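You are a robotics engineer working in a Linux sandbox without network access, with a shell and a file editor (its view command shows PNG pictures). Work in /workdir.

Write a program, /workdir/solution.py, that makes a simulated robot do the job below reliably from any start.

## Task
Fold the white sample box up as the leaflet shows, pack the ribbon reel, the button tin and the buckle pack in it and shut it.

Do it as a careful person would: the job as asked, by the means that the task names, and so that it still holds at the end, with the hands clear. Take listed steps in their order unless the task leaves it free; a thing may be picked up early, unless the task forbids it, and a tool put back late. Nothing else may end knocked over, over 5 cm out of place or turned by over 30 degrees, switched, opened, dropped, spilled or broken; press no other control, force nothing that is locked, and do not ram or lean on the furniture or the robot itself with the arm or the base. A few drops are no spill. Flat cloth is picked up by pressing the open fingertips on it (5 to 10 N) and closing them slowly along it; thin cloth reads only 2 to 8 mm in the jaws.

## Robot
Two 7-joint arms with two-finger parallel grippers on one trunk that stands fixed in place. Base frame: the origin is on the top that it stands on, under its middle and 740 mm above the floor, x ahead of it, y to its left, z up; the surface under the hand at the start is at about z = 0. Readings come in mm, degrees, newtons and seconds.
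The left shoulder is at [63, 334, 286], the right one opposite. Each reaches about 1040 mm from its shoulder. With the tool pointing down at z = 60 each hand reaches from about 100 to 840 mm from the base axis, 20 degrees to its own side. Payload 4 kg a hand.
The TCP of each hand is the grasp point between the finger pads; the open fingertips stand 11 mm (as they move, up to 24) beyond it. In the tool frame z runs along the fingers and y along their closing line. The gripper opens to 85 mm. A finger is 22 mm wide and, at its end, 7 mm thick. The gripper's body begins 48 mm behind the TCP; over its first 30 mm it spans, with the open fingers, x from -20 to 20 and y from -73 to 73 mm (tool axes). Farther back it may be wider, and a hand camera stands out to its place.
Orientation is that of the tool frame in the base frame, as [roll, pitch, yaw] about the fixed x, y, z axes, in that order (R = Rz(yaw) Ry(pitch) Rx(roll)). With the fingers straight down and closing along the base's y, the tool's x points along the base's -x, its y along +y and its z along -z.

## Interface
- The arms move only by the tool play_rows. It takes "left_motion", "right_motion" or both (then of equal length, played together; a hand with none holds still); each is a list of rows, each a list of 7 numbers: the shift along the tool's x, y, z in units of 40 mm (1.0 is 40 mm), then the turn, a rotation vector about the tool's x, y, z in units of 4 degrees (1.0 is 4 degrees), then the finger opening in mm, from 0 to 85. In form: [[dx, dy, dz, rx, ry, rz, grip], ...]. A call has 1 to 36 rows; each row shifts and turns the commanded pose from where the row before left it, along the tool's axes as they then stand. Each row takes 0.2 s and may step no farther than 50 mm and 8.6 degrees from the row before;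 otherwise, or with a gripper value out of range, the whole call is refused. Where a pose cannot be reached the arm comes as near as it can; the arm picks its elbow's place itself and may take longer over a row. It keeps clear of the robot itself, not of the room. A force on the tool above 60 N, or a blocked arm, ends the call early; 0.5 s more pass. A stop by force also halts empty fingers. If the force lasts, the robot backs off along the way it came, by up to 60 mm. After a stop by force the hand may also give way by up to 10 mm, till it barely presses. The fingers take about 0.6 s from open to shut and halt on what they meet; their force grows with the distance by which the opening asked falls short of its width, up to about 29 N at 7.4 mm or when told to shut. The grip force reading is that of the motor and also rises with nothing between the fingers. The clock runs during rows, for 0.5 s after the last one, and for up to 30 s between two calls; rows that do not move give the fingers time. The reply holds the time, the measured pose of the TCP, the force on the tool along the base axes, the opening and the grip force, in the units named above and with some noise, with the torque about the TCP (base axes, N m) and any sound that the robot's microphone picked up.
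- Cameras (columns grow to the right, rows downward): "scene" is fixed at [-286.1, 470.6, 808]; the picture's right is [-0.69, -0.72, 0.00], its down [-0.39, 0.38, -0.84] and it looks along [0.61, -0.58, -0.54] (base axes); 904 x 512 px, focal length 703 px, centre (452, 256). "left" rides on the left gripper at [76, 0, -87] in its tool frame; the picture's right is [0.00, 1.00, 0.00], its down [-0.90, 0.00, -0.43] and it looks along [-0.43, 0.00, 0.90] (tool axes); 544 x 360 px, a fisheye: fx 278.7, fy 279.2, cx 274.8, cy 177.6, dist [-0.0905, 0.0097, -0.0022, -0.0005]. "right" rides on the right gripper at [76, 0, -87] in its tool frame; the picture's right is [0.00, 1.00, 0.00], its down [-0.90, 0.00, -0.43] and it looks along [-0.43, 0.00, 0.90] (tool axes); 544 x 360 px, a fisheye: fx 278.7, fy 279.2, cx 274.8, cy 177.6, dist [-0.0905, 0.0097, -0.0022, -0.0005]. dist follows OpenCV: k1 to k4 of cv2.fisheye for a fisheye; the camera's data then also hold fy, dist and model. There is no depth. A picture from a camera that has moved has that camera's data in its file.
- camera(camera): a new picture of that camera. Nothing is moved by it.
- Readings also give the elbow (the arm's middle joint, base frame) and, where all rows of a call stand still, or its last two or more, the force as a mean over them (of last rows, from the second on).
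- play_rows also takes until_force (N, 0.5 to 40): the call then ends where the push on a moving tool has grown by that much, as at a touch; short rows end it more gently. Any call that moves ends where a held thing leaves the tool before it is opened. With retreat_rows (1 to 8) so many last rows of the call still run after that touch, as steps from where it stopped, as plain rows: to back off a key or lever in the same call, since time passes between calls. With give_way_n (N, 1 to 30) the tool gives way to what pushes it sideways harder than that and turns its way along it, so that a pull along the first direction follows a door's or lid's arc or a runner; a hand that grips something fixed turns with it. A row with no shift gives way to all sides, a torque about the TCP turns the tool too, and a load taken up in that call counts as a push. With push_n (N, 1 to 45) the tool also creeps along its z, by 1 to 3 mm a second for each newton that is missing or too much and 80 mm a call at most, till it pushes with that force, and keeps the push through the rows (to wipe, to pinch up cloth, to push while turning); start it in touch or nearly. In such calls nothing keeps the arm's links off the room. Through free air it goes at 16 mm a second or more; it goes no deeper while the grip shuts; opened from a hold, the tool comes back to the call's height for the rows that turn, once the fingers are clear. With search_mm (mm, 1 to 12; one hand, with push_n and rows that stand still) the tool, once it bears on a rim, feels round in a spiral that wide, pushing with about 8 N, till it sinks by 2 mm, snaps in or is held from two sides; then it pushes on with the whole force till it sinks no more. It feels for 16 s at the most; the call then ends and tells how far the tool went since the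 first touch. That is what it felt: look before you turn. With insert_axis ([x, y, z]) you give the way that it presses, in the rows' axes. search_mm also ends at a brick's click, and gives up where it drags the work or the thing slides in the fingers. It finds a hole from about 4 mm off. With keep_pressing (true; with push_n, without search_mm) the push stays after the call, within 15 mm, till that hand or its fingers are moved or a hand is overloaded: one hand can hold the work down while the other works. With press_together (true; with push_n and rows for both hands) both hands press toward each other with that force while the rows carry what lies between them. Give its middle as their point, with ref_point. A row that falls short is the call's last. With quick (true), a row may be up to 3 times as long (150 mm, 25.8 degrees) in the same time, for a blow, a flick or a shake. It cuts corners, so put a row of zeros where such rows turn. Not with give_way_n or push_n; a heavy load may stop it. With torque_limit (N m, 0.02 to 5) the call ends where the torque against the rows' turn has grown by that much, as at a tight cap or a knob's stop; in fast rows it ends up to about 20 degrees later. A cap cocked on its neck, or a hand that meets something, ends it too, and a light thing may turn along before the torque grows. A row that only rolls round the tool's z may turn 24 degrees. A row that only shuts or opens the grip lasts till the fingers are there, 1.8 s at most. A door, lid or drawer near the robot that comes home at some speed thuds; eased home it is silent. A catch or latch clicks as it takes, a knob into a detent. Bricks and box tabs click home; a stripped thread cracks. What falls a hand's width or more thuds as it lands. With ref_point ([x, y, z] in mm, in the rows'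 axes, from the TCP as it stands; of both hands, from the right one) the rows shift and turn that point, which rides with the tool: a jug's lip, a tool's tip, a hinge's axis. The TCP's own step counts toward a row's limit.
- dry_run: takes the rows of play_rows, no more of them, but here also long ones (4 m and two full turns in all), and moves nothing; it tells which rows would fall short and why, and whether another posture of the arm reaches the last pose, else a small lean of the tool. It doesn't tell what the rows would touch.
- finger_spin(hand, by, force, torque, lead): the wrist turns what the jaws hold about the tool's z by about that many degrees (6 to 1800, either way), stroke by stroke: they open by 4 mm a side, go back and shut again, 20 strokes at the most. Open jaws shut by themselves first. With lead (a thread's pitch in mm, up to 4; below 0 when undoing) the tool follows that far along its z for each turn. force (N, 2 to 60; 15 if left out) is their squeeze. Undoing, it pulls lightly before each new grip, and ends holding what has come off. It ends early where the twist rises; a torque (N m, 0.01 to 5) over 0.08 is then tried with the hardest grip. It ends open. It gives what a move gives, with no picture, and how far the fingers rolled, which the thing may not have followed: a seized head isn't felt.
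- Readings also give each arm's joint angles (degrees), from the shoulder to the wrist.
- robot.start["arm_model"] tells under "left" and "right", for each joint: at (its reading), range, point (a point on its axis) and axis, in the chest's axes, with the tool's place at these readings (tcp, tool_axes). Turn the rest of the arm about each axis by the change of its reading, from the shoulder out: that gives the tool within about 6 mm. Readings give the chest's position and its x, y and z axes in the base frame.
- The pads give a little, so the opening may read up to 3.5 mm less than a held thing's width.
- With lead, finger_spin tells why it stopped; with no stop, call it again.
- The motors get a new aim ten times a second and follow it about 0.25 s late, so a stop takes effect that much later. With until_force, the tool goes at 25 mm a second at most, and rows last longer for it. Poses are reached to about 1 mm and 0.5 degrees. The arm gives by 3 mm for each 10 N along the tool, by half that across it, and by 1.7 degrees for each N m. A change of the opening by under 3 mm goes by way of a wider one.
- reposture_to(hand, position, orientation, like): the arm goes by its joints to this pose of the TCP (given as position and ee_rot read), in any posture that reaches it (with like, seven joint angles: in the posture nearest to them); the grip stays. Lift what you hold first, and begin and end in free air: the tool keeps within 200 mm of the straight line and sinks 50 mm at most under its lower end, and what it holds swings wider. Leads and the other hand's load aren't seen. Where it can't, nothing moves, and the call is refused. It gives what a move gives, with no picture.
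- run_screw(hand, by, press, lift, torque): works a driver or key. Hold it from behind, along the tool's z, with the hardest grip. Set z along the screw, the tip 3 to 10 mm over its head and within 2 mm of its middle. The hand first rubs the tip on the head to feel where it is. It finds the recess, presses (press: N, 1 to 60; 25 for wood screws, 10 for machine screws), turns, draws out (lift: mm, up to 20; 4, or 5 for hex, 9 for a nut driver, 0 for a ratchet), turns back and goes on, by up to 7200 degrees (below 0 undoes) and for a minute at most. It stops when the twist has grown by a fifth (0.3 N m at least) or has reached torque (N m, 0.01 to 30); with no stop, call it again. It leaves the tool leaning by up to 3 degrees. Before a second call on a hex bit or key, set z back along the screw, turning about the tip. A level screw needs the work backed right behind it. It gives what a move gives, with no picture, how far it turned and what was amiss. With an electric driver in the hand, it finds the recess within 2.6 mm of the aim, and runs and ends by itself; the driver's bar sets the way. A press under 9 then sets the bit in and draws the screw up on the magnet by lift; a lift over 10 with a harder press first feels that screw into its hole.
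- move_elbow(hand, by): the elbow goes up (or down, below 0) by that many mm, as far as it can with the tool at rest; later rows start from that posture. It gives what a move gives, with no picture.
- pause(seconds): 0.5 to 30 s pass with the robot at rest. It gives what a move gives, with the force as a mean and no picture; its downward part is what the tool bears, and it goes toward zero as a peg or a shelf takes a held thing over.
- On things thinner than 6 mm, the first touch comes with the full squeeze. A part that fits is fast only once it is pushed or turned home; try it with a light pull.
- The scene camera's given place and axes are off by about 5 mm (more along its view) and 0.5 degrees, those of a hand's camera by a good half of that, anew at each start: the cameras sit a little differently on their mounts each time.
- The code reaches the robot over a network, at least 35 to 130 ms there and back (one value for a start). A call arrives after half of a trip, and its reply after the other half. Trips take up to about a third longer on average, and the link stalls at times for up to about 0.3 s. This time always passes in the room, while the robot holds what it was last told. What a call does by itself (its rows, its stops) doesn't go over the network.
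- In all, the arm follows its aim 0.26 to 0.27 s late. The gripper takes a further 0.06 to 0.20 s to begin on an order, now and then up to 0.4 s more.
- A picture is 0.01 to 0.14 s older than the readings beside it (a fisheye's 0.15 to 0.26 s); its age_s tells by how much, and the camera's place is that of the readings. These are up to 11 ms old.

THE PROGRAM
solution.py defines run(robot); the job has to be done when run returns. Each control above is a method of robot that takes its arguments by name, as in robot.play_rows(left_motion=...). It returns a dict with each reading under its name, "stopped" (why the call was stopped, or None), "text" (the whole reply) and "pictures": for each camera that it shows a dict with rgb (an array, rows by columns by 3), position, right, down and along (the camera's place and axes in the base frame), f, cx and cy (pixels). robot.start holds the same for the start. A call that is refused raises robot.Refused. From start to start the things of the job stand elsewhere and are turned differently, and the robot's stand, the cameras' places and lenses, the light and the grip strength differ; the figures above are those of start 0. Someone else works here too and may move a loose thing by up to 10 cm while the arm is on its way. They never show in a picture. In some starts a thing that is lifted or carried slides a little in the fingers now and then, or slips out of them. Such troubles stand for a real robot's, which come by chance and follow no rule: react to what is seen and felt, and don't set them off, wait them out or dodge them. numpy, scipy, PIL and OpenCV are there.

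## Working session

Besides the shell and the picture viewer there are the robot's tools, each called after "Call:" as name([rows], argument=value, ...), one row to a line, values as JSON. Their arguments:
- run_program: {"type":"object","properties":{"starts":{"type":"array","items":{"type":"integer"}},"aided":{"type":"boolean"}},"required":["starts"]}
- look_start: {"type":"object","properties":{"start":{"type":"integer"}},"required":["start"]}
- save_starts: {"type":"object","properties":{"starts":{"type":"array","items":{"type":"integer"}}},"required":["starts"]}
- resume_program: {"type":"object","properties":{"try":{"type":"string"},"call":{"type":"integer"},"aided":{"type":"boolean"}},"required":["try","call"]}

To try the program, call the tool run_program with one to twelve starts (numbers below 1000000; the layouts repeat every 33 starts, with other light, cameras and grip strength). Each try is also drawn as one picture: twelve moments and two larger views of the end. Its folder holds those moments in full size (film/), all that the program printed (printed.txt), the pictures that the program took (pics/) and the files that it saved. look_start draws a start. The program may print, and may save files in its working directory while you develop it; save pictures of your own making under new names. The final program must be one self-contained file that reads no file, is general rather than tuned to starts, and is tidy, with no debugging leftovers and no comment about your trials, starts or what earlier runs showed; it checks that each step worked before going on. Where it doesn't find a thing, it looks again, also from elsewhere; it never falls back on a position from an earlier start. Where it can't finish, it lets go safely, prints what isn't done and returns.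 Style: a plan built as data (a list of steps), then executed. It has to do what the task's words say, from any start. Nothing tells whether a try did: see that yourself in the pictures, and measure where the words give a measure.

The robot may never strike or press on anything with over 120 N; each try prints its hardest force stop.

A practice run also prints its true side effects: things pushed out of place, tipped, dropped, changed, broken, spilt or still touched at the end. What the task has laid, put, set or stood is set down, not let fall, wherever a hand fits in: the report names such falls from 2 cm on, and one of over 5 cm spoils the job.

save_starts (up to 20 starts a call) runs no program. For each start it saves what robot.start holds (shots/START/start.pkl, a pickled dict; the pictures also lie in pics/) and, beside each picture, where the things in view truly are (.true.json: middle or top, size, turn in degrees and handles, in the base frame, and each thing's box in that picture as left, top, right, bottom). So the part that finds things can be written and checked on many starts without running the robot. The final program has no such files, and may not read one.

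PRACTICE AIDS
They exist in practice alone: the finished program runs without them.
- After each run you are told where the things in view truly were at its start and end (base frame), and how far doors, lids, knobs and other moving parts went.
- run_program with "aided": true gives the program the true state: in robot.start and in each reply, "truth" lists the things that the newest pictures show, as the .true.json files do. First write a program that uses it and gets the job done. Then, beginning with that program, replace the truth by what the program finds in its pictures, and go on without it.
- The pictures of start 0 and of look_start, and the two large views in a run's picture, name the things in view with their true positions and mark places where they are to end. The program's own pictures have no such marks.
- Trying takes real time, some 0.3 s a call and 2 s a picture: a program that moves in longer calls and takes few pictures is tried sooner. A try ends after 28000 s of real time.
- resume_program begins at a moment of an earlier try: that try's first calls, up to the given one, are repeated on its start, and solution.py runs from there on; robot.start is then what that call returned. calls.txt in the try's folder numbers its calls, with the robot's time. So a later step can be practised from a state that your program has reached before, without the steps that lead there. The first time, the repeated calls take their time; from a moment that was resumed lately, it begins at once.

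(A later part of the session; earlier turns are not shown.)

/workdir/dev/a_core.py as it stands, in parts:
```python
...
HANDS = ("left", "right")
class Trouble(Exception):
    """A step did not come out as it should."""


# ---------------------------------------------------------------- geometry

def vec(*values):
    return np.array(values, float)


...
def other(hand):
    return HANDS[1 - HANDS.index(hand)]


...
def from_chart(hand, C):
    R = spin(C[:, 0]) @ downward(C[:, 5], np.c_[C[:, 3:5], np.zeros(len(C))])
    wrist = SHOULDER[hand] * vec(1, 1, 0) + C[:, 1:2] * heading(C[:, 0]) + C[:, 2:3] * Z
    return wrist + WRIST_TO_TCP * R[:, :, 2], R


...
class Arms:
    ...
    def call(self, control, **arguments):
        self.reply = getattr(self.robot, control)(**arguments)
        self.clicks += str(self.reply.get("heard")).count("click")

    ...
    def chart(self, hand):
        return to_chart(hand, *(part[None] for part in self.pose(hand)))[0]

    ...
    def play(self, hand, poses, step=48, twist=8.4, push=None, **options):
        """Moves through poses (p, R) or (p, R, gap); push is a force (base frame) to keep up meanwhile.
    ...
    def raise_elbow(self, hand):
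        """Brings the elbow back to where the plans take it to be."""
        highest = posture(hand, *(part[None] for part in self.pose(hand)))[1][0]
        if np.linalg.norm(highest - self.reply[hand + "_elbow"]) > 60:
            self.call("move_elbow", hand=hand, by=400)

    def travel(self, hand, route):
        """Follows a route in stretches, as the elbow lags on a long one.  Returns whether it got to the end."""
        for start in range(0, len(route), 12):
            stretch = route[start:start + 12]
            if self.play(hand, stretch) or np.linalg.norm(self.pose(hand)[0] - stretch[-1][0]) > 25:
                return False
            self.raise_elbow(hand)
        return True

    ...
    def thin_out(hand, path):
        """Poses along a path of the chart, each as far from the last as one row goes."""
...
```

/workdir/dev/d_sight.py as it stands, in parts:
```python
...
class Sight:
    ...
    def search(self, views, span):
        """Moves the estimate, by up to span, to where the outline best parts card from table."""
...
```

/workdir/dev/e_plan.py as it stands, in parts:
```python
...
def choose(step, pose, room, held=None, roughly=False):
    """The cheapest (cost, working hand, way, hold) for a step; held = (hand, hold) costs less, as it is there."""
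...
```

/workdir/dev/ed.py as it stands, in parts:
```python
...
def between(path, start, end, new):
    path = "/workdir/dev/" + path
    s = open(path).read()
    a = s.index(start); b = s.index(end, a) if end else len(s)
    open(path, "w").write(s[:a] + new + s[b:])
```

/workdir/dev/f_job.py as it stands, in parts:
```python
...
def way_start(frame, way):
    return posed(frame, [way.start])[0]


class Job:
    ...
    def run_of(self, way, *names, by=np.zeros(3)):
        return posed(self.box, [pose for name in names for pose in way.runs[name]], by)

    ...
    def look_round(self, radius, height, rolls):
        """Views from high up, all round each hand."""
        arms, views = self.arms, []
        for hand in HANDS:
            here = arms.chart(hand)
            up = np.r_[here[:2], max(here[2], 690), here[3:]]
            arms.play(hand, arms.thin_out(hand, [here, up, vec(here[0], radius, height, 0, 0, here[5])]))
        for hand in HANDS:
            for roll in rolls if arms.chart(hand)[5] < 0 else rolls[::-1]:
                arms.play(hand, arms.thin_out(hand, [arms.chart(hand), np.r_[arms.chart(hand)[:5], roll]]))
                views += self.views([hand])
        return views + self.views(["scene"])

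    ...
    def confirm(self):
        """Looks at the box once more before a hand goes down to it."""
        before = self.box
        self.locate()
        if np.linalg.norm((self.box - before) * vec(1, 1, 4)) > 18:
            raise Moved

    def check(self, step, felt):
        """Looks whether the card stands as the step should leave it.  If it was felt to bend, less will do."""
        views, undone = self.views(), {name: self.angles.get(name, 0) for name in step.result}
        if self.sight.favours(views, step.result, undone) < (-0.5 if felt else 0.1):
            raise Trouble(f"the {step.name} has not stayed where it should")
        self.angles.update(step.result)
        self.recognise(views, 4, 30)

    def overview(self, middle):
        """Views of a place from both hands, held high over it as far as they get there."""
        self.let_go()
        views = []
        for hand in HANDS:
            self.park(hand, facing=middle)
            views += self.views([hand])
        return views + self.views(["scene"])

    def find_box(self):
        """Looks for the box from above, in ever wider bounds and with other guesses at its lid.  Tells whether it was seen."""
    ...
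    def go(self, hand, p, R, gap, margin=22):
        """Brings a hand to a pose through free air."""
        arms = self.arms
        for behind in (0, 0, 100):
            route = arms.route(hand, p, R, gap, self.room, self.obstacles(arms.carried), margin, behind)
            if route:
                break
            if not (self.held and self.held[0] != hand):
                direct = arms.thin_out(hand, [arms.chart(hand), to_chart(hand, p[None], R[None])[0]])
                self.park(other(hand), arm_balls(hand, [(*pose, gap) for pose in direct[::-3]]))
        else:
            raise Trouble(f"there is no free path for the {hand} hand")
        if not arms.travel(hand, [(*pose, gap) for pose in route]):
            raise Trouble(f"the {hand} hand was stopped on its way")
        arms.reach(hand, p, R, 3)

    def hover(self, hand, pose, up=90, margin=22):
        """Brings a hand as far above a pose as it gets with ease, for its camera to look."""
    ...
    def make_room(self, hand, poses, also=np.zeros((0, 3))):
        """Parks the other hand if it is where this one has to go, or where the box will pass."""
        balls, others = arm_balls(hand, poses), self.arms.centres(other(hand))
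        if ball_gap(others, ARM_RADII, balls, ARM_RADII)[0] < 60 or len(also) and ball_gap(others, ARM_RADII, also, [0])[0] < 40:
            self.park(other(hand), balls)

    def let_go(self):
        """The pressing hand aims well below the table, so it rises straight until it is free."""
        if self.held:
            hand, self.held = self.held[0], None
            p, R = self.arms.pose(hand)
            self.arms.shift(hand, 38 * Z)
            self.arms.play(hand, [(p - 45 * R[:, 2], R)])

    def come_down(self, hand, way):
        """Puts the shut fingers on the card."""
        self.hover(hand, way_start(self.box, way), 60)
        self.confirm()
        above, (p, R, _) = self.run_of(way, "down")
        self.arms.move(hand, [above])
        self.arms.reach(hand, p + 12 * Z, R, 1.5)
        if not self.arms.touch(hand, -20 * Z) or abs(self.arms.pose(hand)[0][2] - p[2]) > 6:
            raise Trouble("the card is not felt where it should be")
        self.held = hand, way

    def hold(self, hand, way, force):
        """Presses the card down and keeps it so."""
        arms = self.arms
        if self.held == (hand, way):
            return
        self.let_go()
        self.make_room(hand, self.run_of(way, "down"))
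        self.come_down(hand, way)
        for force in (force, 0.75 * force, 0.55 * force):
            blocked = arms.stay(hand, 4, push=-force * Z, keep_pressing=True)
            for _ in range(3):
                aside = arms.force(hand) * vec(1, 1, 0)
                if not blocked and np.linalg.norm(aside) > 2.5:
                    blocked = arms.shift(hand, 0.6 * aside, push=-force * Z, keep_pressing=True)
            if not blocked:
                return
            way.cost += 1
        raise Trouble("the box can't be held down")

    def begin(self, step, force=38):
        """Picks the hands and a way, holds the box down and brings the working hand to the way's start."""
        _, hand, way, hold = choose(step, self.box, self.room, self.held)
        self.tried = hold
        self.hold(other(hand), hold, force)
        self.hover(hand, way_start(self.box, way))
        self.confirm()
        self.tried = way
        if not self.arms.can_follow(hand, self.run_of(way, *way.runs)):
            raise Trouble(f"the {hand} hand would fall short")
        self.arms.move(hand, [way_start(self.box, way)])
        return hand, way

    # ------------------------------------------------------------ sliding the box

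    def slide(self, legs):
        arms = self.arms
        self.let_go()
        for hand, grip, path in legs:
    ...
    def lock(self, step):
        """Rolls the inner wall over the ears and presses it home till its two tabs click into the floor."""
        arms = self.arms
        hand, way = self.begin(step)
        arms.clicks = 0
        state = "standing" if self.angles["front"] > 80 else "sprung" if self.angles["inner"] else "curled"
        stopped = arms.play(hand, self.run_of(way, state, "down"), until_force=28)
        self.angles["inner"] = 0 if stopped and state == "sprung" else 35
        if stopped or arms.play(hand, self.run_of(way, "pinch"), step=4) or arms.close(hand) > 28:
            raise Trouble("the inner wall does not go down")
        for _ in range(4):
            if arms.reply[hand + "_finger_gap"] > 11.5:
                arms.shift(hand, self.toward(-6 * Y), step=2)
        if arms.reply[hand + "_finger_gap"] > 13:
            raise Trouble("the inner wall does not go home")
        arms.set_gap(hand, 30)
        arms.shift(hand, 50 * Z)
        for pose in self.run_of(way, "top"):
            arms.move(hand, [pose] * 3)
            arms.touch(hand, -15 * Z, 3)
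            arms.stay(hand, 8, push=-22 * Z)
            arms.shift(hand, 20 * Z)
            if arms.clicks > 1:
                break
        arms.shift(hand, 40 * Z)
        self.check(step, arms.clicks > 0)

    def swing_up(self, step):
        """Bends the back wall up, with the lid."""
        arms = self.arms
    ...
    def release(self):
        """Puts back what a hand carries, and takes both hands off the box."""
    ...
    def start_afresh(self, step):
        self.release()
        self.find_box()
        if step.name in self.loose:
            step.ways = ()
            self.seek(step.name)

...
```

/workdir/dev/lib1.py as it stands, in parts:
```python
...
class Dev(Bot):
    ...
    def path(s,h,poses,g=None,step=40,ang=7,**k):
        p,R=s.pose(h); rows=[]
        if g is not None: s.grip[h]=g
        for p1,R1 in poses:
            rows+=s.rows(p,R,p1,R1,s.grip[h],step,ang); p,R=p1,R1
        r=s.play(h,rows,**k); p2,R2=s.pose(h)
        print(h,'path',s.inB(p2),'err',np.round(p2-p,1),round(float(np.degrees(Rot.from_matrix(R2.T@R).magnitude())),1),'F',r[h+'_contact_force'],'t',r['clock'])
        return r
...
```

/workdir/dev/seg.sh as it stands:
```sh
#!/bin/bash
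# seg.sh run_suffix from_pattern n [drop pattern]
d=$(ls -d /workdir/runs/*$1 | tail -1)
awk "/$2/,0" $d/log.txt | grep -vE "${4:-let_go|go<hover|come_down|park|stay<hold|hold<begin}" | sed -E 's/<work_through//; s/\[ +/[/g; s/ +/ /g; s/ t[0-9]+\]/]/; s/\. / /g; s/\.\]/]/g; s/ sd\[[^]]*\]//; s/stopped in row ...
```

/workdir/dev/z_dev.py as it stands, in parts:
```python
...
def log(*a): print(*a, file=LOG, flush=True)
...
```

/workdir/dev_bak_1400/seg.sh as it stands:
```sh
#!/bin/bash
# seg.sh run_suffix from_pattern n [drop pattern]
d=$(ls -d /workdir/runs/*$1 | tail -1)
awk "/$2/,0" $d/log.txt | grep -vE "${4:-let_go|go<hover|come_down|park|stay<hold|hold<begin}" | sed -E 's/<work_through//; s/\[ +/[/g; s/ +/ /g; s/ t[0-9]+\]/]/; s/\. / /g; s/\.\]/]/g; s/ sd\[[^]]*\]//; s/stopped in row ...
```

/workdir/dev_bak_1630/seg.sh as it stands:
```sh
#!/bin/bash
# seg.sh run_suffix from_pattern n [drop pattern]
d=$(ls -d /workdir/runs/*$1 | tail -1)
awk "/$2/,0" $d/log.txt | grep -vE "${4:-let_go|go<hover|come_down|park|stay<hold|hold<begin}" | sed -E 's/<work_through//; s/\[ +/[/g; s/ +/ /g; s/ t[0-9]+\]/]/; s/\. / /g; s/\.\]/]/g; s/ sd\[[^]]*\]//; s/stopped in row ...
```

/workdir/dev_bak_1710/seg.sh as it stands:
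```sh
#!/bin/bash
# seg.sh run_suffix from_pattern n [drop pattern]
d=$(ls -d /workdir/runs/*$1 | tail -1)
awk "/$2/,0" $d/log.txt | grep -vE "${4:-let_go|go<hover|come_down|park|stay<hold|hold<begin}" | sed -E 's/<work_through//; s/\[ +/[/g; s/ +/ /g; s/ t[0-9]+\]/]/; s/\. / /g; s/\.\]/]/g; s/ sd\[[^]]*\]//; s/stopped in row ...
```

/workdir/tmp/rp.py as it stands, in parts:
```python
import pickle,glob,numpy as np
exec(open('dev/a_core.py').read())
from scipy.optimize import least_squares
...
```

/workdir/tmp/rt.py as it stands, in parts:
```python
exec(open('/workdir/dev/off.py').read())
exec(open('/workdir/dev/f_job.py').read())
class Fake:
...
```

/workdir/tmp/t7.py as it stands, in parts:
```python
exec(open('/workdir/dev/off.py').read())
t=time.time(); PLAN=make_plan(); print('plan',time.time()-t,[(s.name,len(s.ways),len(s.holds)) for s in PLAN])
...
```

```bash
cd /workdir; for d in runs/080_start* runs/079_start*; do echo "$(basename $d): $(awk '/== lock/{f=1;next} /^==/{f=0} f' $d/log.txt | grep -E '\] (lock|close<lock|stay<lock)' | sed -E 's/.*\] (lock|close<lock|stay<lock)[^L^R]*[LR]\[[^]]*\] F\[[^]]*\] (g[0-9]+)/\1 \2/; s/ H[0-9]+//; s/ E[0-9]+\/[0-9]+//; s/STOP[^|]*//; s/box\[[^]]*\]//; s/(rfe|lfe|rs|ls|lbe|rbe)=[0-9-]+//g; s/\|//; s/ +/ /g; s/close<lock/C/; s/stay<lock/P/; s/lock //; s/J\[[^]]*\]//; s/HEARD//; s/top=/t/; s/inner=/i/; s/front=/f/' | grep -vE '^g(0|30) *$' | tr '\n' ';' | cut -c1-260)"; done
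```

```text
080_start39: g37 i49 t97 f90 ;g9 i109 t71;C g9 ;P g0 i85 t94;
080_start40: g37 f88 t97 i52 ;g10 t72 i109;C g10 ;P g0 f90 t94 i85;
080_start41: g37 f88 t96 i46 ;g37 i52;g10 f90 t72 i109;C g10 ;P g0 t94 i85;
080_start45: g40 i40 t97 f90 ;g37 i50;g10 i108 t72;C g10 ;P g0 i86 t93;
080_start46: 
080_start47: g36 i51 t97 f89 ;g9 i108 t73;C g9 ;P g0 i92 t87;
080_start48: g37 f90 t98 i48 ;g10 t72 i108;C g10 ;P g0 t94 i85;
080_start51: g37 f88 t97 i50;g9 t71 i109;C g9 ;P g0 t92 i88;
080_start52: 
080_start53: g37 i50 t96 f88 ;g10 i109 t71;C g10 ;P g0 i85 t94 f90;
080_start56: g37 t96 i50 f88 ;g38 ;g23 t88 i76;C g23 ;g11 t70 i109;P g0 ;P g0 ;P g0 ;
080_start64: g38 t98 i48 f90 ;g11 t70 i109;C g10 ;P g0 t94 i85;
079_start37: g37 t97 i51 f88 ;g10 t72 i109;C g10 ;P g0 t94 i85 f90;
079_start40: g38 f90 t97 i48 ;g38 f88 t94 i51;g10 f90 t72 i108;C g10 ;P g0 t94 i85;
079_start44: g37 f90 t98 i49 ;g9 t72 i108;C g9 ;P g0 t95 i85;
079_start47: 
079_start51: 
079_start54: g37 f88 t97 i51;g10 t72 i109;C g10 ;P g0 f90 t94 i85;
079_start64: 
079_start88: g37 f88 t97 i50;g10 t71 i109;C g9 ;P g0 t92 i87;
```

```bash
cd /workdir; D='let_go|go<hover|stay<hold|hold<begin|raise_el|park|release|search|likeliest'; W=170 dev/seg.sh 080_start56 "== swing up" 44 "$D"
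```

```text
== swing up: back at call 421, box [288.1 130.8 -153.5]
 [422] travel<go R[29 144.9 235.5] F[-0.5 1 -0.2] g0 E62/13 | 
 [423] travel<go R[39.2 56.3 175.2] F[-0.3 -0.3 0.4] g0 E62/52 | 
 [424] travel<go R[71.1 -34.9 125.2] F[-0 -0.1 -0.4] g0 E62/98 | 
 fit@428 share 0.42 n390 moved[0.1 0.1 -0.2] ERR[-0.8 0.9 -0.7] front:90/51 top:90/53 inner:90/64 back:6/0
 fit@428 share 0.40 n392 moved[4.8 -6.1 -1.1] ERR[1.3 2.4 -1 ] front:90/51 top:90/53 inner:90/64
 fit@428 share 0.32 n377 moved[1.6 -1.4 -0.9] ERR[-12.3 22.4 -1.4] front:90/51 top:90/53 inner:90/64 back:9/0
 [429] move<come_down R[69.1 -36.6 66.7] F[0.4 0 -0.1] g0 E62/16 | 
 [430] move<reach R[55 -34.7 39.4] F[-0.5 -0.5 0.3] g0 E62/25 | 
 [431] move<reach R[54.3 -35.5 42 ] F[-0.7 -0.4 0.9] g0 E62/27 | 
 [432] touch<come_down R[54.6 -35.1 35.4] F[0.1 -0.4 0.6] g0 E62/26 touch | top=55 front=48
!! swing_up: Trouble the card is not felt where it should be
 fit@440 share 0.50 n417 moved[3.1 2.2 -0.6] ERR[2.3 2.1 -1.2] front:90/48 top:90/55 inner:90/64 back:7/-0 lid:-8/0
 fit@440 share 0.50 n414 moved[1.3 2.2 -0.5] ERR[-2.4 8.7 -0.4] front:90/48 top:90/55 inner:90/64 back:9/-0 lid:-8/0
 fit@440 share 0.41 n429 moved[3.9 2.8 -0.7] ERR[-9.9 25.7 0 ] front:89/48 top:90/55 inner:90/64 back:7/-0 lid:-9/0
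== swing up: back at call 440, box [291.3 133.1 -154.2]
 [441] travel<go R[127.3 2 248.4] F[0.9 0 0.4] g0 | 
 [442] travel<go R[69.9 -9.9 127.5] F[-0 0.4 0.3] g0 | 
 fit@445 share 0.58 n385 moved[-1.4 -2.7 0.3] ERR[0.9 -0.6 -0.9] front:90/48 top:90/55 inner:90/64
 fit@445 share 0.50 n386 moved[-0.9 1.3 -0.2] ERR[-3.9 8.4 0.2] front:90/48 top:90/55 inner:90/64 back:9/-0 lid:-7/0
 fit@445 share 0.48 n386 moved[-0.7 1.6 0 ] ERR[-3.4 8.7 0.1] front:90/48 top:90/55 inner:90/64 back:9/-0 lid:-7/0
 [446] move<come_down R[73.2 -11.5 65 ] F[-0.3 0 0 ] g0 E15/75 | 
 [447] move<reach R[55.8 -9.5 43.6] F[0.4 0 0.2] g0 E15/79 | 
 [448] move<reach R[55 -10.1 40 ] F[0.5 -0.3 0.9] g0 E15/80 | 
 [449] touch<come_down R[54.5 -10.7 29.4] F[0.4 0.4 0.2] g0 E15/84 touch | 
 [452] travel<go L[0.1 307 258.8] F[0.5 0.8 -0.2] g60 E16/86 H21 | 
 fit@455 share 0.50 n384 moved[0.1 0.6 0.2] ERR[1 0.1 -0.8] front:90/48 top:90/55 inner:90/64
 fit@455 share 0.52 n355 moved[-1.8 6.2 -0.5] ERR[-8 19.5 -0.4] front:87/48 top:90/55 inner:90/64
 fit@455 share 0.39 n372 moved[2 -0.9 0.4] ERR[-4.5 11 0.7] front:89/48 top:90/55 inner:90/64
 [457] move<begin L[4.1 308.2 172.3] F[0.5 0.1 -0.6] g60 E19/86 H22 | 
 [458] move<swing_up L[-5 304.6 44 ] F[0.3 0.2 0.3] g60 E25/86 H22 | 
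 [459] move<swing_up L[-0 301.2 43.3] F[0.3 -3.4 4.4] g3 E27/86 H21 | flap=89
 [460] close<swing_up L[-0 301.2 43.3] F[0.5 -3.1 4.7] g3 E27/86 H22 | 
 [461] move<swing_up L[1.8 149 224.8] F[1.9 1 2.3] g3 E117/86 J[-19 19 -66 134 -15 -2 -50] H24 | rfe=85 rs=87 rbe=86 back=55 lid=13 flap=65
 [462] pause<let_set L[1.4 148.9 224.7] F[1.7 1.9 2.5] g3 E116/86 H23 | 
 [463] move<let_set L[-2 211.7 231.4] F[-0.1 0.6 0.9] g60 E82/86 H22 | lfe=85 ls=88 rbe=84 back=16 flap=63
 favours 0.79
 fit@466 share 0.53 n283 moved[-2.3 2.1 0.4] ERR[-1.3 2.2 -0.4] front:90/48 top:90/54 inner:90/64
 fit@466 share 0.47 n283 moved[0.1 0 -1 ] ERR[-2.4 1.7 -0.1] front:90/48 top:90/54 inner:90/64
 fit@466 share 0.38 n287 moved[-0.3 -0.3 -1.1] ERR[-5.8 24.3 -0 ] front:90/48 top:90/54 inner:90/64 back:22/16
== pack: ribbon reel at call 466, box [287.7 133.2 -153.4]
 [474] travel<go L[179.8 272.9 130.2] F[-0.2 -0.7 -0.4] g76 | 
 find ribbon reel@475 [248 -190 0] score 0.87 true [250.0, -190.0, 19.0] yaw 87.0 tilt 0
 [476] move<pick_up L[180.1 270.6 101.6] F[1.2 -0.3 0.9] g76 | 
```

```bash
cd /workdir; D='let_go|go<hover|stay<hold|hold<begin|reach<|<reach|raise_el|park|release|search|likeliest'; W=170 dev/seg.sh 080_start64 "== lock" 18 "$D"; grep -c HEARD runs/080_start*/log.txt | tr '\n' ' '; grep HEARD runs/080_start64/log.txt | cut -c1-200 | head -5;  grep -nE " (front|top|inner)=" runs/080_start56/log.txt | sed -n '8,20p' | cut -c1-200; grep -E "fit@(29|3[0-9]|4[0-2])[0-9] " runs/080_start56/log.txt | cut -c1-150
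```

```text
== lock: front at call 318, box [-308.2 -78.8 131.6]
 [319] travel<go L[21.3 -176.7 222 ] F[-0 0.1 -0.5] g50 E27/63 H36 | 
 fit@322 share 0.83 n214 moved[0 0.1 0.1] ERR[-1.2 0.3 -0.3] top:53/46
 [324] move<begin L[18.3 -178.5 132.9] F[0.7 -0.9 -0.4] g50 E48/62 H37 | 
 [325] lock L[21.3 -70.7 25 ] F[0.6 -2.4 5.9] g38 E47/62 H36 | lfe=90 top=98 inner=48 front=90 rfe=90
 [326] lock L[21.4 -84.6 26.8] F[2.1 -1.4 5.9] g11 E47/62 H35 | top=70 inner=109
 [327] close<lock L[21.3 -84.8 26.8] F[1 0 5.5] g10 E49/62 H37 | 
 [328] set_gap<lock L[21.3 -85 26.7] F[0.2 0.5 0.3] g30 E50/62 H36 | top=76 inner=103
 [329] lock L[20.6 -85 73.8] F[-0.6 0.4 -0.3] g30 E52/62 H35 | 
 [330] move<lock L[20.3 -79.6 89.4] F[0.1 -0.1 0.3] g0 E52/62 H36 | 
 [331] touch<lock L[20.6 -79 78.8] F[-0.5 1.2 -0.1] g0 E55/62 H36 HEARD click, click touch | top=81 inner=98
 [332] stay<lock L[20.7 -77.5 75.5] F[-0.2 -3.9 17.8] g0 E53/62 H36 | top=94 inner=85
 [333] lock L[20.1 -79.2 84 ] F[0.6 -1 0.6] g0 E52/63 H36 | 
 [334] lock L[20.9 -79.4 123.8] F[-0.5 -0.9 -0.4] g0 E58/66 H35 | 
 favours 0.91
 fit@337 share 0.85 n140 moved[-0.3 0.1 0 ] ERR[-1.4 0.3 -0.3] 
== slide right [96.5 45 52 ] [-308.4 -78.7 131.7]->[-128.4 -173.7 86.7] (10) right [96.5 55.1 49.8] [-128.4 -173.7 86.7]->[-108.4 -178.7 81.7] (2) left [45 -83.2 52 ] [-1
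 [341] travel<go R[93.2 45.3 198.8] F[0.4 0.6 -0.3] g30 E7/90 | 
runs/080_start39/log.txt:1 runs/080_start40/log.txt:1 runs/080_start41/log.txt:1 runs/080_start45/log.txt:1 runs/080_start46/log.txt:0 runs/080_start47/log.txt:1 runs/080_start48/log.txt:1 runs/080_start51/log.txt:1 runs/080_start52/log.txt:0 runs/080_start53/log.txt:1 runs/080_start56/log.txt:0 runs/080_start64/log.txt:1   [331 t483] touch<lock L[ 20.6 -79.   78.8] F[-0.5  1.2 -0.1] g0 E55/62 H36 HEARD click, click touch | top=81 inner=98
236:  [278 t420] lock<work_through L[ -0.4 -88.1  27.7] F[-1.5  1.2  5.3] g11 H37 | top=70 inner=109
272:  [318 t466] move<begin R[ 41.2 326.   44.6] F[-0.2  0.   0.2] g60 E90/36 H39 | inner=107
284:  [330 t484] move<fold R[ 41.  274.5  54.3] F[ 0.5  4.  -0.3] g37 E90/36 H38 | inner=64 flap=111
302:  [351 t508] move<lift_edge R[ 85.2 254.7  55.2] F[12.   2.6  8.4] g64 E87/35 H36 | front=51 rw=54
325:  [368 t533] move<come_down L[-19.7 136.9  62.3] F[-0.4  0.4  0.2] g0 | top=53
404:  [432 t625] touch<come_down R[ 54.6 -35.1  35.4] F[ 0.1 -0.4  0.6] g0 E62/26 touch | top=55 front=48
594:  [574 t907] set_gap<set_down L[-44.9 -10.   23.6] F[ 0.  -0.   0.5] g63 | top=52 front=44
595:  [575 t908] set_down<pack L[-45.8 -11.3 115.1] F[ 1.3 -0.4  0.7] g63 | inner=62
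723:  [668 t1044] touch<come_down L[-42.6 -92.4  79.9] F[-0.   0.6 -0.1] g0 touch | top=55 inner=64
725:  [670 t1047] travel<go R[ 44.9 333.8 234.7] F[-0.7 -0.2  0.2] g0 H19 | front=42
734:  [675 t1052] move<begin R[ 47.  336.6 146. ] F[0.1 0.9 0.1] g0 H18 | top=57 rs=89
735:  [676 t1059] move<shut R[ 41.1 112.1  56.1] F[-1.7  3.5  0.3] g0 E57/173 H20 | rfe=87 top=60 lfe=87 ls=91 rbe=89 back=85 lbe=89 lid=-0 tilt2
736:  [677 t1062] shut<work_through R[ 45.1 100.6 107.7] F[ 0.5  3.1 -0.4] g0 E60/129 H20 touch | rfe=95 top=54 inner=70 rs=91 lfe=95 back=90 lid=4 box[ 290.  126. -154.] tilt11
  fit@296 share 0.76 n233 moved[0.4 4.5 0.1] sd[0.8 0.6 0.2] ERR[-0.3 -0.5  0.5] top:90/70 inner:90/108
  fit@304 share 0.79 n457 moved[-0.6 -6.5 -0.3] sd[0.7 0.4 0.2] ERR[1.1 1.  0.2] top:90/70
  fit@316 share 0.80 n373 moved[ 0.4 -1.  -0.1] sd[0.5 0.3 0.1] ERR[1.5 0.  0. ] inner:90/107
  fit@336 share 0.73 n352 moved[ 2.1  1.4 -0.3] sd[0.5 0.3 0.1] ERR[ 1.6  0.4 -0.2] 
  fit@341 share 0.74 n288 moved[ 0.   0.1 -0.1] sd[0.6 0.4 0.2] ERR[ 1.6  0.5 -0.4] inner:90/64
  fit@361 share 0.59 n279 moved[-0.3 -0.1  0.2] sd[0.7 0.4 0.2] ERR[ 1.3  0.4 -0.1] front:90/51 inner:90/64
  fit@361 share 0.63 n280 moved[ 0.5  0.2 -0. ] sd[0.7 0.4 0.2] ERR[0.3 0.2 0.3] front:90/51 inner:90/64
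  fit@361 share 0.62 n274 moved[-0.3 -0.3  0.1] sd[0.7 0.4 0.2] ERR[0.3 0.2 0.3] front:90/51 inner:90/64
  fit@367 share 0.71 n288 moved[ 1.1  0.5 -0.4] sd[0.8 0.6 0.2] ERR[ 1.4  0.6 -0.1] top:90/53 inner:90/64
  fit@367 share 0.71 n286 moved[ 1.9  1.4 -0.6] sd[0.8 0.6 0.2] ERR[ 1.5  0.7 -0.1] top:90/53 inner:90/64
  fit@367 share 0.72 n286 moved[ 1.2 -0.5 -0.5] sd[0.9 0.6 0.2] ERR[ 1.6  0.7 -0.1] top:90/53 inner:90/64
  fit@382 share 0.64 n261 moved[-1.1  0.3  0.5] sd[0.6 0.6 0.2] ERR[0.3 1.  0.5] top:90/53 inner:90/64
  fit@382 share 0.71 n260 moved[ 1.3  2.2 -0.2] sd[0.6 0.7 0.2] ERR[0.2 0.3 0.4] top:90/53 inner:90/64
  fit@382 share 0.71 n260 moved[ 0.5  2.2 -0.1] sd[0.6 0.7 0.2] ERR[0.2 0.3 0.4] top:90/53 inner:90/64
  fit@403 share 0.59 n229 moved[ 1.3 -1.1 -0.5] sd[0.7 0.7 0.2] ERR[ 1.5 -0.8 -0.1] top:90/53 inner:90/64
  fit@403 share 0.58 n235 moved[ 2.3  1.2 -0.1] sd[0.7 0.7 0.2] ERR[ 2.  -1.  -0.1] top:90/53 inner:90/64
  fit@403 share 0.56 n229 moved[ 2.2  1.1 -0.1] sd[0.7 0.8 0.2] ERR[ 1.7 -1.1 -0.2] top:90/53 inner:90/64
  fit@410 share 0.45 n328 moved[-1.6  1.5 -0.4] sd[1.1 1.5 0.3] ERR[-0.   0.7 -0.5] front:90/51 top:90/53 inner:90/64
  fit@410 share 0.47 n328 moved[ 0.4  2.4 -0.5] sd[1.1 1.6 0.3] ERR[-0.6  0.6 -0.4] front:90/51 top:90/53 inner:90/64
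  fit@410 share 0.46 n322 moved[ 1.8 -1.  -0.6] sd[1.1 1.6 0.3] ERR[-0.6  1.2 -0.3] front:90/51 top:90/53 inner:90/64
  fit@421 share 0.45 n398 moved[-0.4 -1.4  0. ] sd[0.8 1.1 0.2] ERR[-0.9  0.8 -0.5] front:90/51 top:90/53 inner:90/64
  fit@421 share 0.43 n387 moved[-3.2  3.  -0.5] sd[1.  1.5 0.2] ERR[-10.3  18.4  -0.5] front:88/51 top:90/53 inner:90/64
  fit@421 share 0.43 n387 moved[-3.7  4.  -0. ] sd[1.  1.5 0.2] ERR[-10.2  18.2  -0.5] front:88/51 top:90/53 inner:90/64
  fit@428 share 0.42 n390 moved[ 0.1  0.1 -0.2] sd[0.6 0.9 0.2] ERR[-0.8  0.9 -0.7] front:90/51 top:90/53 inner:90/64 back:6/0
  fit@428 share 0.40 n392 moved[ 4.8 -6.1 -1.1] sd[1.  1.1 0.4] ERR[ 1.3  2.4 -1. ] front:90/51 top:90/53 inner:90/64
  fit@428 share 0.32 n377 moved[ 1.6 -1.4 -0.9] sd[1.  1.8 0.3] ERR[-12.3  22.4  -1.4] front:90/51 top:90/53 inner:90/64 back:9/0
```

```bash
cd /workdir; cp -r dev dev_bak_1830; python3 - <<'E'
import sys; sys.path.insert(0,'/workdir/dev'); from ed import *
sub('a_core.py','''    """A step did not come out as it should."""
''','''    """A step did not come out as it should."""


class Barred(Trouble):
    """There is no free path for a hand."""
''')
sub('a_core.py','''    def travel(self, hand, route):''','''    def rise(self, hand, radius, height):
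        """Takes a hand high up and its arm into the posture that the plans take it to have."""
        here, side = self.chart(hand), 1 if hand == "right" else -1
        self.play(hand, self.thin_out(hand, [here, np.r_[here[:2], max(here[2], 690), here[3:]]]))
        last_joint = np.clip(self.reply[hand + "_joint angles"][-1], -120, 120)
        goal = vec(here[0], radius, height, 0, 0, side * last_joint)
        (p,), (R,) = from_chart(hand, goal[None])
        try:
            self.call("reposture_to", hand=hand, position=p.tolist(),
                      orientation=Rotation.from_matrix(R).as_euler("xyz", degrees=True).tolist(),
                      like=vec(side * here[0], 10, 0, 70, 0, 100, last_joint).tolist())
        except self.robot.Refused:
            self.play(hand, self.thin_out(hand, [self.chart(hand), goal]))
            self.raise_elbow(hand)

    def turned_over(self, hand):
        """Whether the arm has got into the posture in which its first joint points away from the hand."""
        first = self.reply[hand + "_joint angles"][0] * (1 if hand == "right" else -1)
        return abs(first - self.chart(hand)[0]) > 85

    def travel(self, hand, route):''')
sub('f_job.py','''            here = arms.chart(hand)
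            up = np.r_[here[:2], max(here[2], 690), here[3:]]
            arms.play(hand, arms.thin_out(hand, [here, up, vec(here[0], radius, height, 0, 0, here[5])]))
''','''            arms.rise(hand, radius, height)
''')
sub('f_job.py','''            raise Trouble(f"there is no free path for the {hand} hand")''','''            raise Barred(f"there is no free path for the {hand} hand")''')
sub('f_job.py','''        self.let_go()
        self.make_room(hand, self.run_of(way, "down"))
        self.come_down(hand, way)
        for force in''','''        self.let_go()
        self.come_down(hand, way)
        for force in''')
sub('f_job.py','''        if self.held == (hand, way):
            return
        self.let_go()
        self.come_down(hand, way)
''','''        self.come_down(hand, way)
''')
between('f_job.py','    def begin(self, step, force=38):','        self.confirm()\n        self.tried = way','''    def begin(self, step, force=38):
        """Picks the hands and a way, holds the box down and brings the working hand to the way's start.
        Where the holding arm would bar its path, the working hand goes first."""
        _, hand, way, hold = choose(step, self.box, self.room, self.held)
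        self.tried = hold
        if self.held != (other(hand), hold):
            self.let_go()
            self.make_room(other(hand), self.run_of(hold, "down"))
            self.hold(other(hand), hold, force)
        try:
            self.hover(hand, way_start(self.box, way))
        except Barred:
            way.cost += 1
            self.let_go()
            self.hover(hand, way_start(self.box, way), 30)
            self.hold(other(hand), hold, force)
            self.hover(hand, way_start(self.box, way), 30)
''')
sub('f_job.py','''        arms.clicks = 0
''','')
sub('f_job.py','''        self.check(step, arms.clicks > 0)
''','''        self.check(step, arms.clicks > 0)
        if arms.clicks < 2 and step.troubles < 3:
            raise Trouble("the tabs have not clicked in")
''')
sub('f_job.py','''        self.release()
        self.find_box()
''','''        self.release()
        for hand in filter(self.arms.turned_over, HANDS):
            self.arms.rise(hand, 380, 750)
        self.find_box()
''')
E
grep -n "def begin" -A24 dev/f_job.py; cat dev/states.py
```

```text
257:    def begin(self, step, force=38):
258-        """Picks the hands and a way, holds the box down and brings the working hand to the way's start.
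259-        Where the holding arm would bar its path, the working hand goes first."""
260-        _, hand, way, hold = choose(step, self.box, self.room, self.held)
261-        self.tried = hold
262-        if self.held != (other(hand), hold):
263-            self.let_go()
264-            self.make_room(other(hand), self.run_of(hold, "down"))
265-            self.hold(other(hand), hold, force)
266-        try:
267-            self.hover(hand, way_start(self.box, way))
268-        except Barred:
269-            way.cost += 1
270-            self.let_go()
271-            self.hover(hand, way_start(self.box, way), 30)
272-            self.hold(other(hand), hold, force)
273-            self.hover(hand, way_start(self.box, way), 30)
274-        self.confirm()
275-        self.tried = way
276-        if not self.arms.can_follow(hand, self.run_of(way, *way.runs)):
277-            raise Trouble(f"the {hand} hand would fall short")
278-        self.arms.move(hand, [way_start(self.box, way)])
279-        return hand, way
280-
281-    # ------------------------------------------------------------ sliding the box
import sys, glob, base64
S, extra = {}, ""
for a in sys.argv[1:]:
    if a.endswith(".py"): extra += open(a).read()
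    elif "@" in a:
        suf, c = a.split("@"); d = sorted(glob.glob(f"/workdir/runs/*{suf}"))[-1]
        t = [float(l.split()[1]) for l in open(d + "/calls.txt") if l.split()[0] == c][0]
        S[t] = base64.b64encode(open(f"{d}/state{int(c):04d}.pkl", "rb").read()).decode()
print("STATE =", repr(S)); print(extra)
```

```bash
cd /workdir; for d in runs/080_start* runs/079_start*; do awk '/== swing/{f=1;s="";next} /^==/{f=0} f' $d/log.txt | grep -E '\] (close<swing|move<swing_up|pause<let_set|move<let_set|hold<begin|stay<hold)' | tail -5 | sed -E 's/^ *\[[0-9]+ t[0-9]+\] //; s/ E[0-9]+\/[0-9]+//; s/J\[[^]]*\]//; s/\[ +/[/g; s/ +/ /g; s/\. / /g' | grep -E 'back=|close' | cut -c1-150 | sed "s/^/$(basename $d | sed s/_start/_/) /"; done
```

```text
080_39 close<swing_up L[0.1 301.8 43 ] F[-0.4 -0.8 2.9] g3 H22 | 
080_39 move<let_set L[-0.6 212.3 233.9] F[-0.6 0.2 0.7] g60 H21 | rbe=83 back=16 lid=6 flap=65
080_40 close<swing_up L[40.7 300.7 41.9] F[-0.8 -2.3 2.5] g3 H21 | 
080_40 move<swing_up L[41.2 145.6 225.3] F[-1.3 0 -3.6] g3 H23 | top=90 inner=89 lbe=81 back=24 lid=47 flap=57 tilt4
080_40 pause<let_set L[42.2 145.2 225.4] F[-0.8 -0.8 -4.3] g3 H22 | lbe=85 back=39 lid=32 flap=59
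080_40 move<let_set L[36.9 210.8 232.5] F[0.5 0.4 0.2] g60 H21 | lbe=80 back=9 flap=66
080_41 close<swing_up L[40.2 300.5 41.6] F[-1.1 -2.1 3.9] g3 H20 | 
080_41 move<swing_up L[42 147.7 224.6] F[-2.9 -0.7 -2 ] g3 H22 | back=53 lbe=87 lid=16 flap=63
080_41 move<let_set L[39.1 210.8 233.8] F[-0.1 0.7 -0.3] g60 H22 | back=16 lbe=85 lid=3 flap=66
080_45 close<swing_up R[-40.4 300.3 42.7] F[0.7 -3.7 0.1] g3 H22 | 
080_45 move<let_set R[-40 224 242.] F[0.5 0.1 -0.2] g60 H23 | lbe=82 back=16 flap=62 rbe=84
080_48 close<swing_up L[39.4 300.5 42.4] F[0.1 -1.8 4 ] g3 H20 | 
080_48 move<swing_up L[38.9 146.9 225.7] F[-0.1 -0.5 -3.9] g3 H23 | lbe=87 top=91 inner=88 lid=17 flap=62 back=53
080_48 move<let_set L[41.5 213.5 234.2] F[-0.2 0.2 0 ] g60 H23 | lbe=83 back=17
080_51 close<swing_up R[-49.4 301.1 42.3] F[0.2 -2.4 1.8] g3 H22 | 
080_51 move<swing_up R[-47.7 147.7 227.2] F[-1 -0.7 -5.7] g3 H23 | back=27 top=88 inner=91 lid=44 flap=57 tilt4
080_51 pause<let_set R[-47.2 147.4 227.1] F[-0.9 -1.4 -5.5] g3 H21 | back=46 lid=25 rbe=86 flap=60
080_51 move<let_set R[-50.8 213.1 233 ] F[-0.2 -0 1 ] g60 H22 | back=14 rbe=81 flap=65
080_53 close<swing_up L[40.1 300.7 43.3] F[0.4 -3.3 4.2] g3 H21 | 
080_53 move<swing_up L[37.8 148.1 225.2] F[0.9 -1.2 -4.8] g3 H21 | inner=90 top=89 lbe=85 back=40 lid=31 flap=59
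080_53 pause<let_set L[37.8 148 225.9] F[0.7 -0.9 -4.3] g3 H20 | back=44 lid=27
080_53 move<let_set L[42.9 215.3 233.3] F[-0.2 -0.3 0.1] g60 H22 | lbe=81 back=13 flap=63
080_56 close<swing_up L[-0 301.2 43.3] F[0.5 -3.1 4.7] g3 H22 | 
080_56 move<swing_up L[1.8 149 224.8] F[1.9 1 2.3] g3 H24 | rfe=85 rs=87 rbe=86 back=55 lid=13 flap=65
080_56 move<let_set L[-2 211.7 231.4] F[-0.1 0.6 0.9] g60 H22 | lfe=85 ls=88 rbe=84 back=16 flap=63
080_64 close<swing_up R[-40.2 300.3 43.2] F[-0.8 -2.9 3 ] g3 H22 | 
080_64 move<swing_up R[-41.5 151.4 230.2] F[1.9 -0.7 -4 ] g3 H21 | top=90 inner=90 back=52 rbe=87 lid=18 flap=52
080_64 pause<let_set R[-41.4 152 230.9] F[0.7 -1.4 -5.2] g3 H20 | back=55 lid=14
080_64 move<let_set R[-41.1 218.3 237.5] F[-0.8 0.5 0.2] g60 H21 | back=17 rbe=82 flap=63
079_37 close<swing_up L[39.4 301.2 43.2] F[-0.3 -2 2.5] g3 H21 | 
079_37 move<swing_up L[39.6 148 226.5] F[-1.7 -0.9 -2.8] g3 H22 | lbe=87 flap=63 lid=13 back=56
079_37 move<let_set L[39.1 210.2 233.9] F[0.2 0.1 0.5] g60 H22 | lbe=84 flap=65 lid=1 back=17
079_40 close<swing_up L[-40 300 42.5] F[-0.1 -3.8 3.1] g3 H21 | 
079_40 move<swing_up L[-40.4 148.9 225.7] F[1.8 -0.6 -3.7] g3 H23 | back=57 lid=10 flap=64
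079_40 move<let_set L[-40 212.2 233.1] F[-0.2 -0.5 0.1] g60 H22 | back=17
079_44 close<swing_up L[48.8 302.8 41.3] F[1.7 1.2 1.9] g3 H20 | 
079_44 move<swing_up L[47.1 148.3 228.1] F[0.9 -1.8 -6.2] g3 H23 | rbe=87 top=90 inner=89 back=54 lbe=87 lid=16 flap=61
079_44 move<let_set L[48.5 212.3 231.5] F[0.1 0.3 0.2] g60 H21 | rbe=84 back=17 lbe=81 lid=5 flap=66
079_54 close<swing_up R[40.3 300.8 44.1] F[-0.2 -1.1 4.1] g3 H22 | 
079_54 move<swing_up R[42.4 150.3 226.2] F[-0.1 -0.7 -4.6] g3 H22 | lbe=87 top=90 inner=89 back=51 lid=17 flap=63
079_54 move<let_set R[41 214.1 233.2] F[0.2 -0.1 -0.5] g60 H22 | lbe=81 back=16
079_88 close<swing_up L[48.5 302.8 42 ] F[-0.3 3.2 3 ] g3 H22 | 
079_88 move<swing_up L[48.5 160.9 235.9] F[2 -1.4 -6.3] g3 H24 | lbe=88 back=59 lid=9 flap=43 rbe=87
079_88 move<let_set L[45.9 223.3 239.8] F[0.3 0.6 -0.3] g60 H22 | lbe=86 back=19 lid=-0 flap=65 rbe=82
```

```bash
cd /workdir; cat > tmp/q1.py <<'E'
import glob,re
for d in sorted(glob.glob('/workdir/runs/08[0]_start*')+glob.glob('/workdir/runs/079_start*')):
    ang={}; ins=False; hold=None; pre=None
    for l in open(d+'/log.txt'):
        if l.startswith('=='):
            ins='swing' in l
            if ins: pre=dict(ang)
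        if ins and 'hold<begin' in l: hold=re.search(r'[LR]\[[^]]*\] F\[[^]]*\]',l)[0]
        if ins and 'close<swing' in l: pre=dict(ang)
        if '|' in l: ang.update({k:int(v) for k,v in re.findall(r'(\w+)=(-?\d+)',l.split('|')[1])})
        if ins and 'pause<let_set' in l: print(d[-11:],hold,'ears before',pre.get('lbe'),pre.get('rbe'),'after',ang.get('lbe'),ang.get('rbe'),'back',ang['back'],'lid',ang.get('lid'))
E
python3 tmp/q1.py; D='let_go|go<hover|stay<hold|hold<begin|reach<|<reach|raise_el|park|release|search|likeliest|fit@'; W=170 dev/seg.sh 080_start64 "== tuck in: ... *. back ear" 7 "$D"; W=170 dev/seg.sh 080_start40 "== tuck in: left back ear" 7 "$D"; grep -E "== swing" runs/080_start*/log.txt | cut -c1-80
```

```text
079_start37 R[-46.5 -37.8  28.2] F[-0.2 -0.5 19.1] ears before 84 82 after 87 82 back 56 lid 13
079_start40 R[ 45.8 -41.4  28.2] F[ 0.9  0.7 18.3] ears before 83 87 after 83 87 back 57 lid 10
079_start44 R[-44.3 -34.3  26.6] F[-0.3 -2.4 18.1] ears before 81 84 after 87 87 back 54 lid 16
079_start54 L[-51.  -39.   28.1] F[ 0.1 -0.6 18.6] ears before 81 85 after 87 85 back 51 lid 17
079_start88 R[ 45.3 -34.8  26.5] F[-0.1 -0.5 22.5] ears before 86 82 after 88 87 back 59 lid 9
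== tuck in: left back ear at call 248, box [-306.8 -78.2 131.4]
 [257] travel<go L[6.9 -61.9 127.9] F[-0 0.3 -0.2] g0 | 
 [261] move<come_down L[7.6 -61.7 68.3] F[-0.3 -0.3 -0.1] g0 | 
 [263] touch<come_down L[1.1 -53.7 28.2] F[0.4 -0.5 2 ] g0 touch | 
 [266] travel<go R[-304 -428.6 240.4] F[0.4 -0.1 -0.5] g0 H37 | 
 [267] travel<go R[-241.3 -150.6 145.8] F[0.3 0.3 -0.6] g0 H37 | 
 [268] travel<go R[-153.1 81.4 174.1] F[1.1 0.1 -0.9] g0 H37 | 
== tuck in: left back ear at call 138, box [341.2 372.5 129.5]
 [141] travel<go L[8.2 -64.6 125.1] F[0.8 0.1 -0.1] g0 | 
 [146] move<come_down L[5.6 -60.2 69.3] F[0.2 -0.3 1.1] g0 | 
 [150] touch<come_down L[1.3 -55.3 28.5] F[0.5 -0.9 1 ] g0 touch | 
 [153] travel<go R[-149.4 85.7 175.5] F[1.1 0.5 0.2] g0 H37 | 
 [158] move<begin R[-152.6 79.7 84.9] F[-0.1 -0.7 -0.4] g0 H38 | 
 [159] move<tuck_in R[-60.6 60.1 43.3] F[0.8 -0.8 -0.1] g0 H38 | ls=87 lbe=141
runs/080_start39/log.txt:== swing up: back at call 385, box [332.7 308.7 -45.2]
runs/080_start40/log.txt:== swing up: back at call 396, box [303.1 218.7 -26.3]
runs/080_start41/log.txt:== swing up: back at call 399, box [258.6 276.8 -32. ]
runs/080_start45/log.txt:== swing up: back at call 387, box [308.2 300.8 164.6]
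runs/080_start48/log.txt:== swing up: back at call 401, box [311.3 255.  -20.9]
runs/080_start51/log.txt:== swing up: back at call 393, box [ 236.2 -195.   172.
runs/080_start53/log.txt:== swing up: back at call 362, box [313.4 262.  -21.6]
runs/080_start56/log.txt:== swing up: back at call 421, box [ 288.1  130.8 -153.
runs/080_start56/log.txt:== swing up: back at call 440, box [ 291.3  133.1 -154.
runs/080_start64/log.txt:== swing up: back at call 508, box [ -28.2 -157.5   67.Traceback (most recent call last):
  File "/workdir/tmp/q1.py", line 11, in <module>
    if ins and 'pause<let_set' in l: print(d[-11:],hold,'ears before',pre.get('lbe'),pre.get('rbe'),'after',ang.get('lbe'),ang.get('rbe'),'back',ang['back'],'lid',ang.get('lid'))
                                                                                                                                                 ~~~^^^^^^^^
KeyError: 'back'
```

```bash
cd /workdir; sed -i "s/ang\['back'\]/ang.get('back')/" tmp/q1.py; python3 tmp/q1.py | tail -10
```

```text
079_start88 R[ 45.3 -34.8  26.5] F[-0.1 -0.5 22.5] ears before 86 82 after 88 87 back 59 lid 9
080_start39 R[ 47.1 -39.1  28.2] F[ 1.   1.4 18.7] ears before 82 83 after 82 87 back None lid 20
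080_start40 R[-45.8 -40.   28.2] F[ 0.2  0.2 17.8] ears before 80 84 after 85 84 back 39 lid 32
080_start41 R[-43.6 -39.9  28.1] F[ 1.9 -1.  20.2] ears before 85 82 after 87 82 back 53 lid 16
080_start45 L[  0.3 -39.7  27.9] F[ 2.  -1.  21.7] ears before 82 84 after 86 87 back None lid 19
080_start48 R[-48.9 -39.4  28.2] F[-0.2  0.6 18.9] ears before 83 82 after 87 82 back 53 lid 17
080_start51 L[ 44.  -34.7  26.7] F[-0.1  2.2 17.8] ears before 81 81 after 81 86 back 46 lid 25
080_start53 R[-46.8 -38.7  28.1] F[ 0.9  0.5 19.5] ears before 81 84 after 85 84 back 44 lid 27
080_start56 R[ 54.4 -10.6  28.8] F[ 0.6  1.  20.6] ears before 84 84 after 84 86 back 55 lid 13
080_start64 L[ 44.6 -34.   26.7] F[ 0.3  1.3 18.9] ears before 81 82 after 81 87 back 55 lid 14
```

```bash
cd /workdir; D='let_go|go<hover|stay<hold|hold<begin|reach<|<reach|raise_el|park|release|search|likeliest|fit@|come_down|move<begin'; W=165 dev/seg.sh 080_start48 "== shut" 42 "$D"
```

```text
== shut: lid at call 495, box [307.1 246.6 -21.3]
 [496] travel<go R[-54.2 -111.4 175.6] F[-0.2 -0.2 1.2] g0 | 
 [506] travel<go L[45.3 334.1 236.5] F[-0.1 -0 0.3] g0 H19 | 
 [512] move<shut L[45.6 114.5 52.6] F[0.8 3.4 -0.2] g0 H21 | lbe=90 lid=7 back=90 rbe=90
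 [513] shut L[45.4 65.1 101.8] F[0.4 1.9 1.5] g0 H20 | lid=56
 [514] move<shut R[-41.8 -141.9 82.6] F[-0.9 0.3 -1.1] g0 E6/76 | 
 [515] move<shut L[44.9 59.3 92.3] F[0.4 1.3 1.6] g0 E10/76 | lid=69
 [516] move<shut R[-43.3 -88.5 82.8] F[-0.7 -1.5 -0.4] g0 E10/73 | flap=93
 [517] shut L[45.5 59.3 91.1] F[-1.6 2.5 8.7] g0 E7/74 | flap=96
 [518] shut L[45.2 58.6 87.5] F[-1.2 0.6 1.8] g0 E7/77 touch | lid=75
 [519] shut L[45.3 58.3 87.7] F[-0.5 -0.1 1.5] g0 E10/78 touch | flap=93
 [520] move<shut R[-44.2 -139.3 93.1] F[-0.5 -0.7 0.8] g0 E10/74 | 
 [521] shut L[44.7 57.5 87.9] F[-1 1.3 2.8] g0 E9/75 touch | 
 [522] shut L[44.4 57.8 88 ] F[-0.2 0.8 1.8] g0 E10/75 touch | lid=77 back=88
 [523] pause<shut L[44.7 57.9 87.9] F[-1.1 0.6 2 ] g0 R[-43.5 -138.6 93.2] F[0 -0.1 0 ] g0 E10/75 | 
 [524] shut L[45.1 57.2 126.8] F[1 0.8 -0.3] g0 E8/75 | lid=58 flap=63 back=79
 [525] move<shut L[43.5 -28.2 116.5] F[0.2 0.3 0.1] g0 E6/75 | lid=72 back=90 box[309 244 -23]
 [526] touch<shut L[45.2 -28.7 91.3] F[-0.7 -0.2 -0.1] g0 E3/75 touch | lid=84 flap=50
 [527] shut L[44.3 -27.5 140.1] F[0.9 0.2 -0.1] g0 E5/75 | lid=70 back=85
!! shut: Trouble the lid has not gone home
== shut: lid at call 535, box [307.9 245.6 -23.2]
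 [536] travel<go R[-19.4 -110 176.3] F[-0.5 -0.6 -0.6] g0 | 
 [545] travel<go L[51.7 333.7 238.9] F[0.3 0.3 0.6] g0 H18 | 
 [551] move<shut L[49.4 114.7 55.7] F[0.6 8.5 0.6] g0 H21 | lbe=91 back=90 rbe=91 tilt2
 [552] shut L[50 64.8 101.7] F[-0.5 -0 1.3] g0 H19 | lid=67 back=84
 [553] move<shut R[-7.1 -142.8 83 ] F[-0.2 0.8 0.8] g0 | 
 [554] move<shut L[50.2 59.4 93.6] F[-0.8 0.8 0.7] g0 | lid=73 back=88
 [555] move<shut R[-7.4 -88.1 83.1] F[-0.1 -2.5 0.8] g0 | lid=71 flap=85
 [556] shut L[51 57.5 89.2] F[0.3 1.9 3.1] g0 | lid=77 flap=90
 [557] shut L[51.2 57.5 88.8] F[0.8 0.9 7 ] g0 | 
 [558] shut L[51.1 57.7 89.1] F[-0.8 0.1 2.5] g0 touch | 
 [559] move<shut R[-8.2 -139.5 92.8] F[-0.2 -2 -0.7] g0 | flap=63
 [560] shut L[51 55.9 82.2] F[0.7 -0.8 6.2] g0 | lid=86 flap=53
 [561] shut L[50.8 56.1 81.5] F[-0.8 0.3 4.6] g0 touch | lid=88 flap=45
 [562] pause<shut L[50.7 55.9 81.5] F[0.6 0.3 3.7] g0 R[-8 -139 92.9] F[0.1 -0 -0.1] g0 | 
 [563] shut L[51.3 56.8 120.4] F[-0.8 -0.1 1 ] g0 | lbe=89 lid=60 flap=50 back=82 rbe=89
 [564] move<shut L[51.9 -29.2 116.5] F[-0.1 -0.1 0.4] g0 | lid=77 back=86
 [565] touch<shut L[50.1 -28.8 91.4] F[-1.1 0.7 0.8] g0 touch | lid=87
 [566] shut L[51.7 -27 141.2] F[0.5 -0.3 0.5] g0 | lid=70 back=85
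!! shut: Trouble the lid has not gone home
== shut: lid at call 573, box [309.1 245.7 -24.1]
 [574] travel<go R[-21.5 -110.7 173.8] F[-0.5 -0.1 -0.3] g0 | 
```

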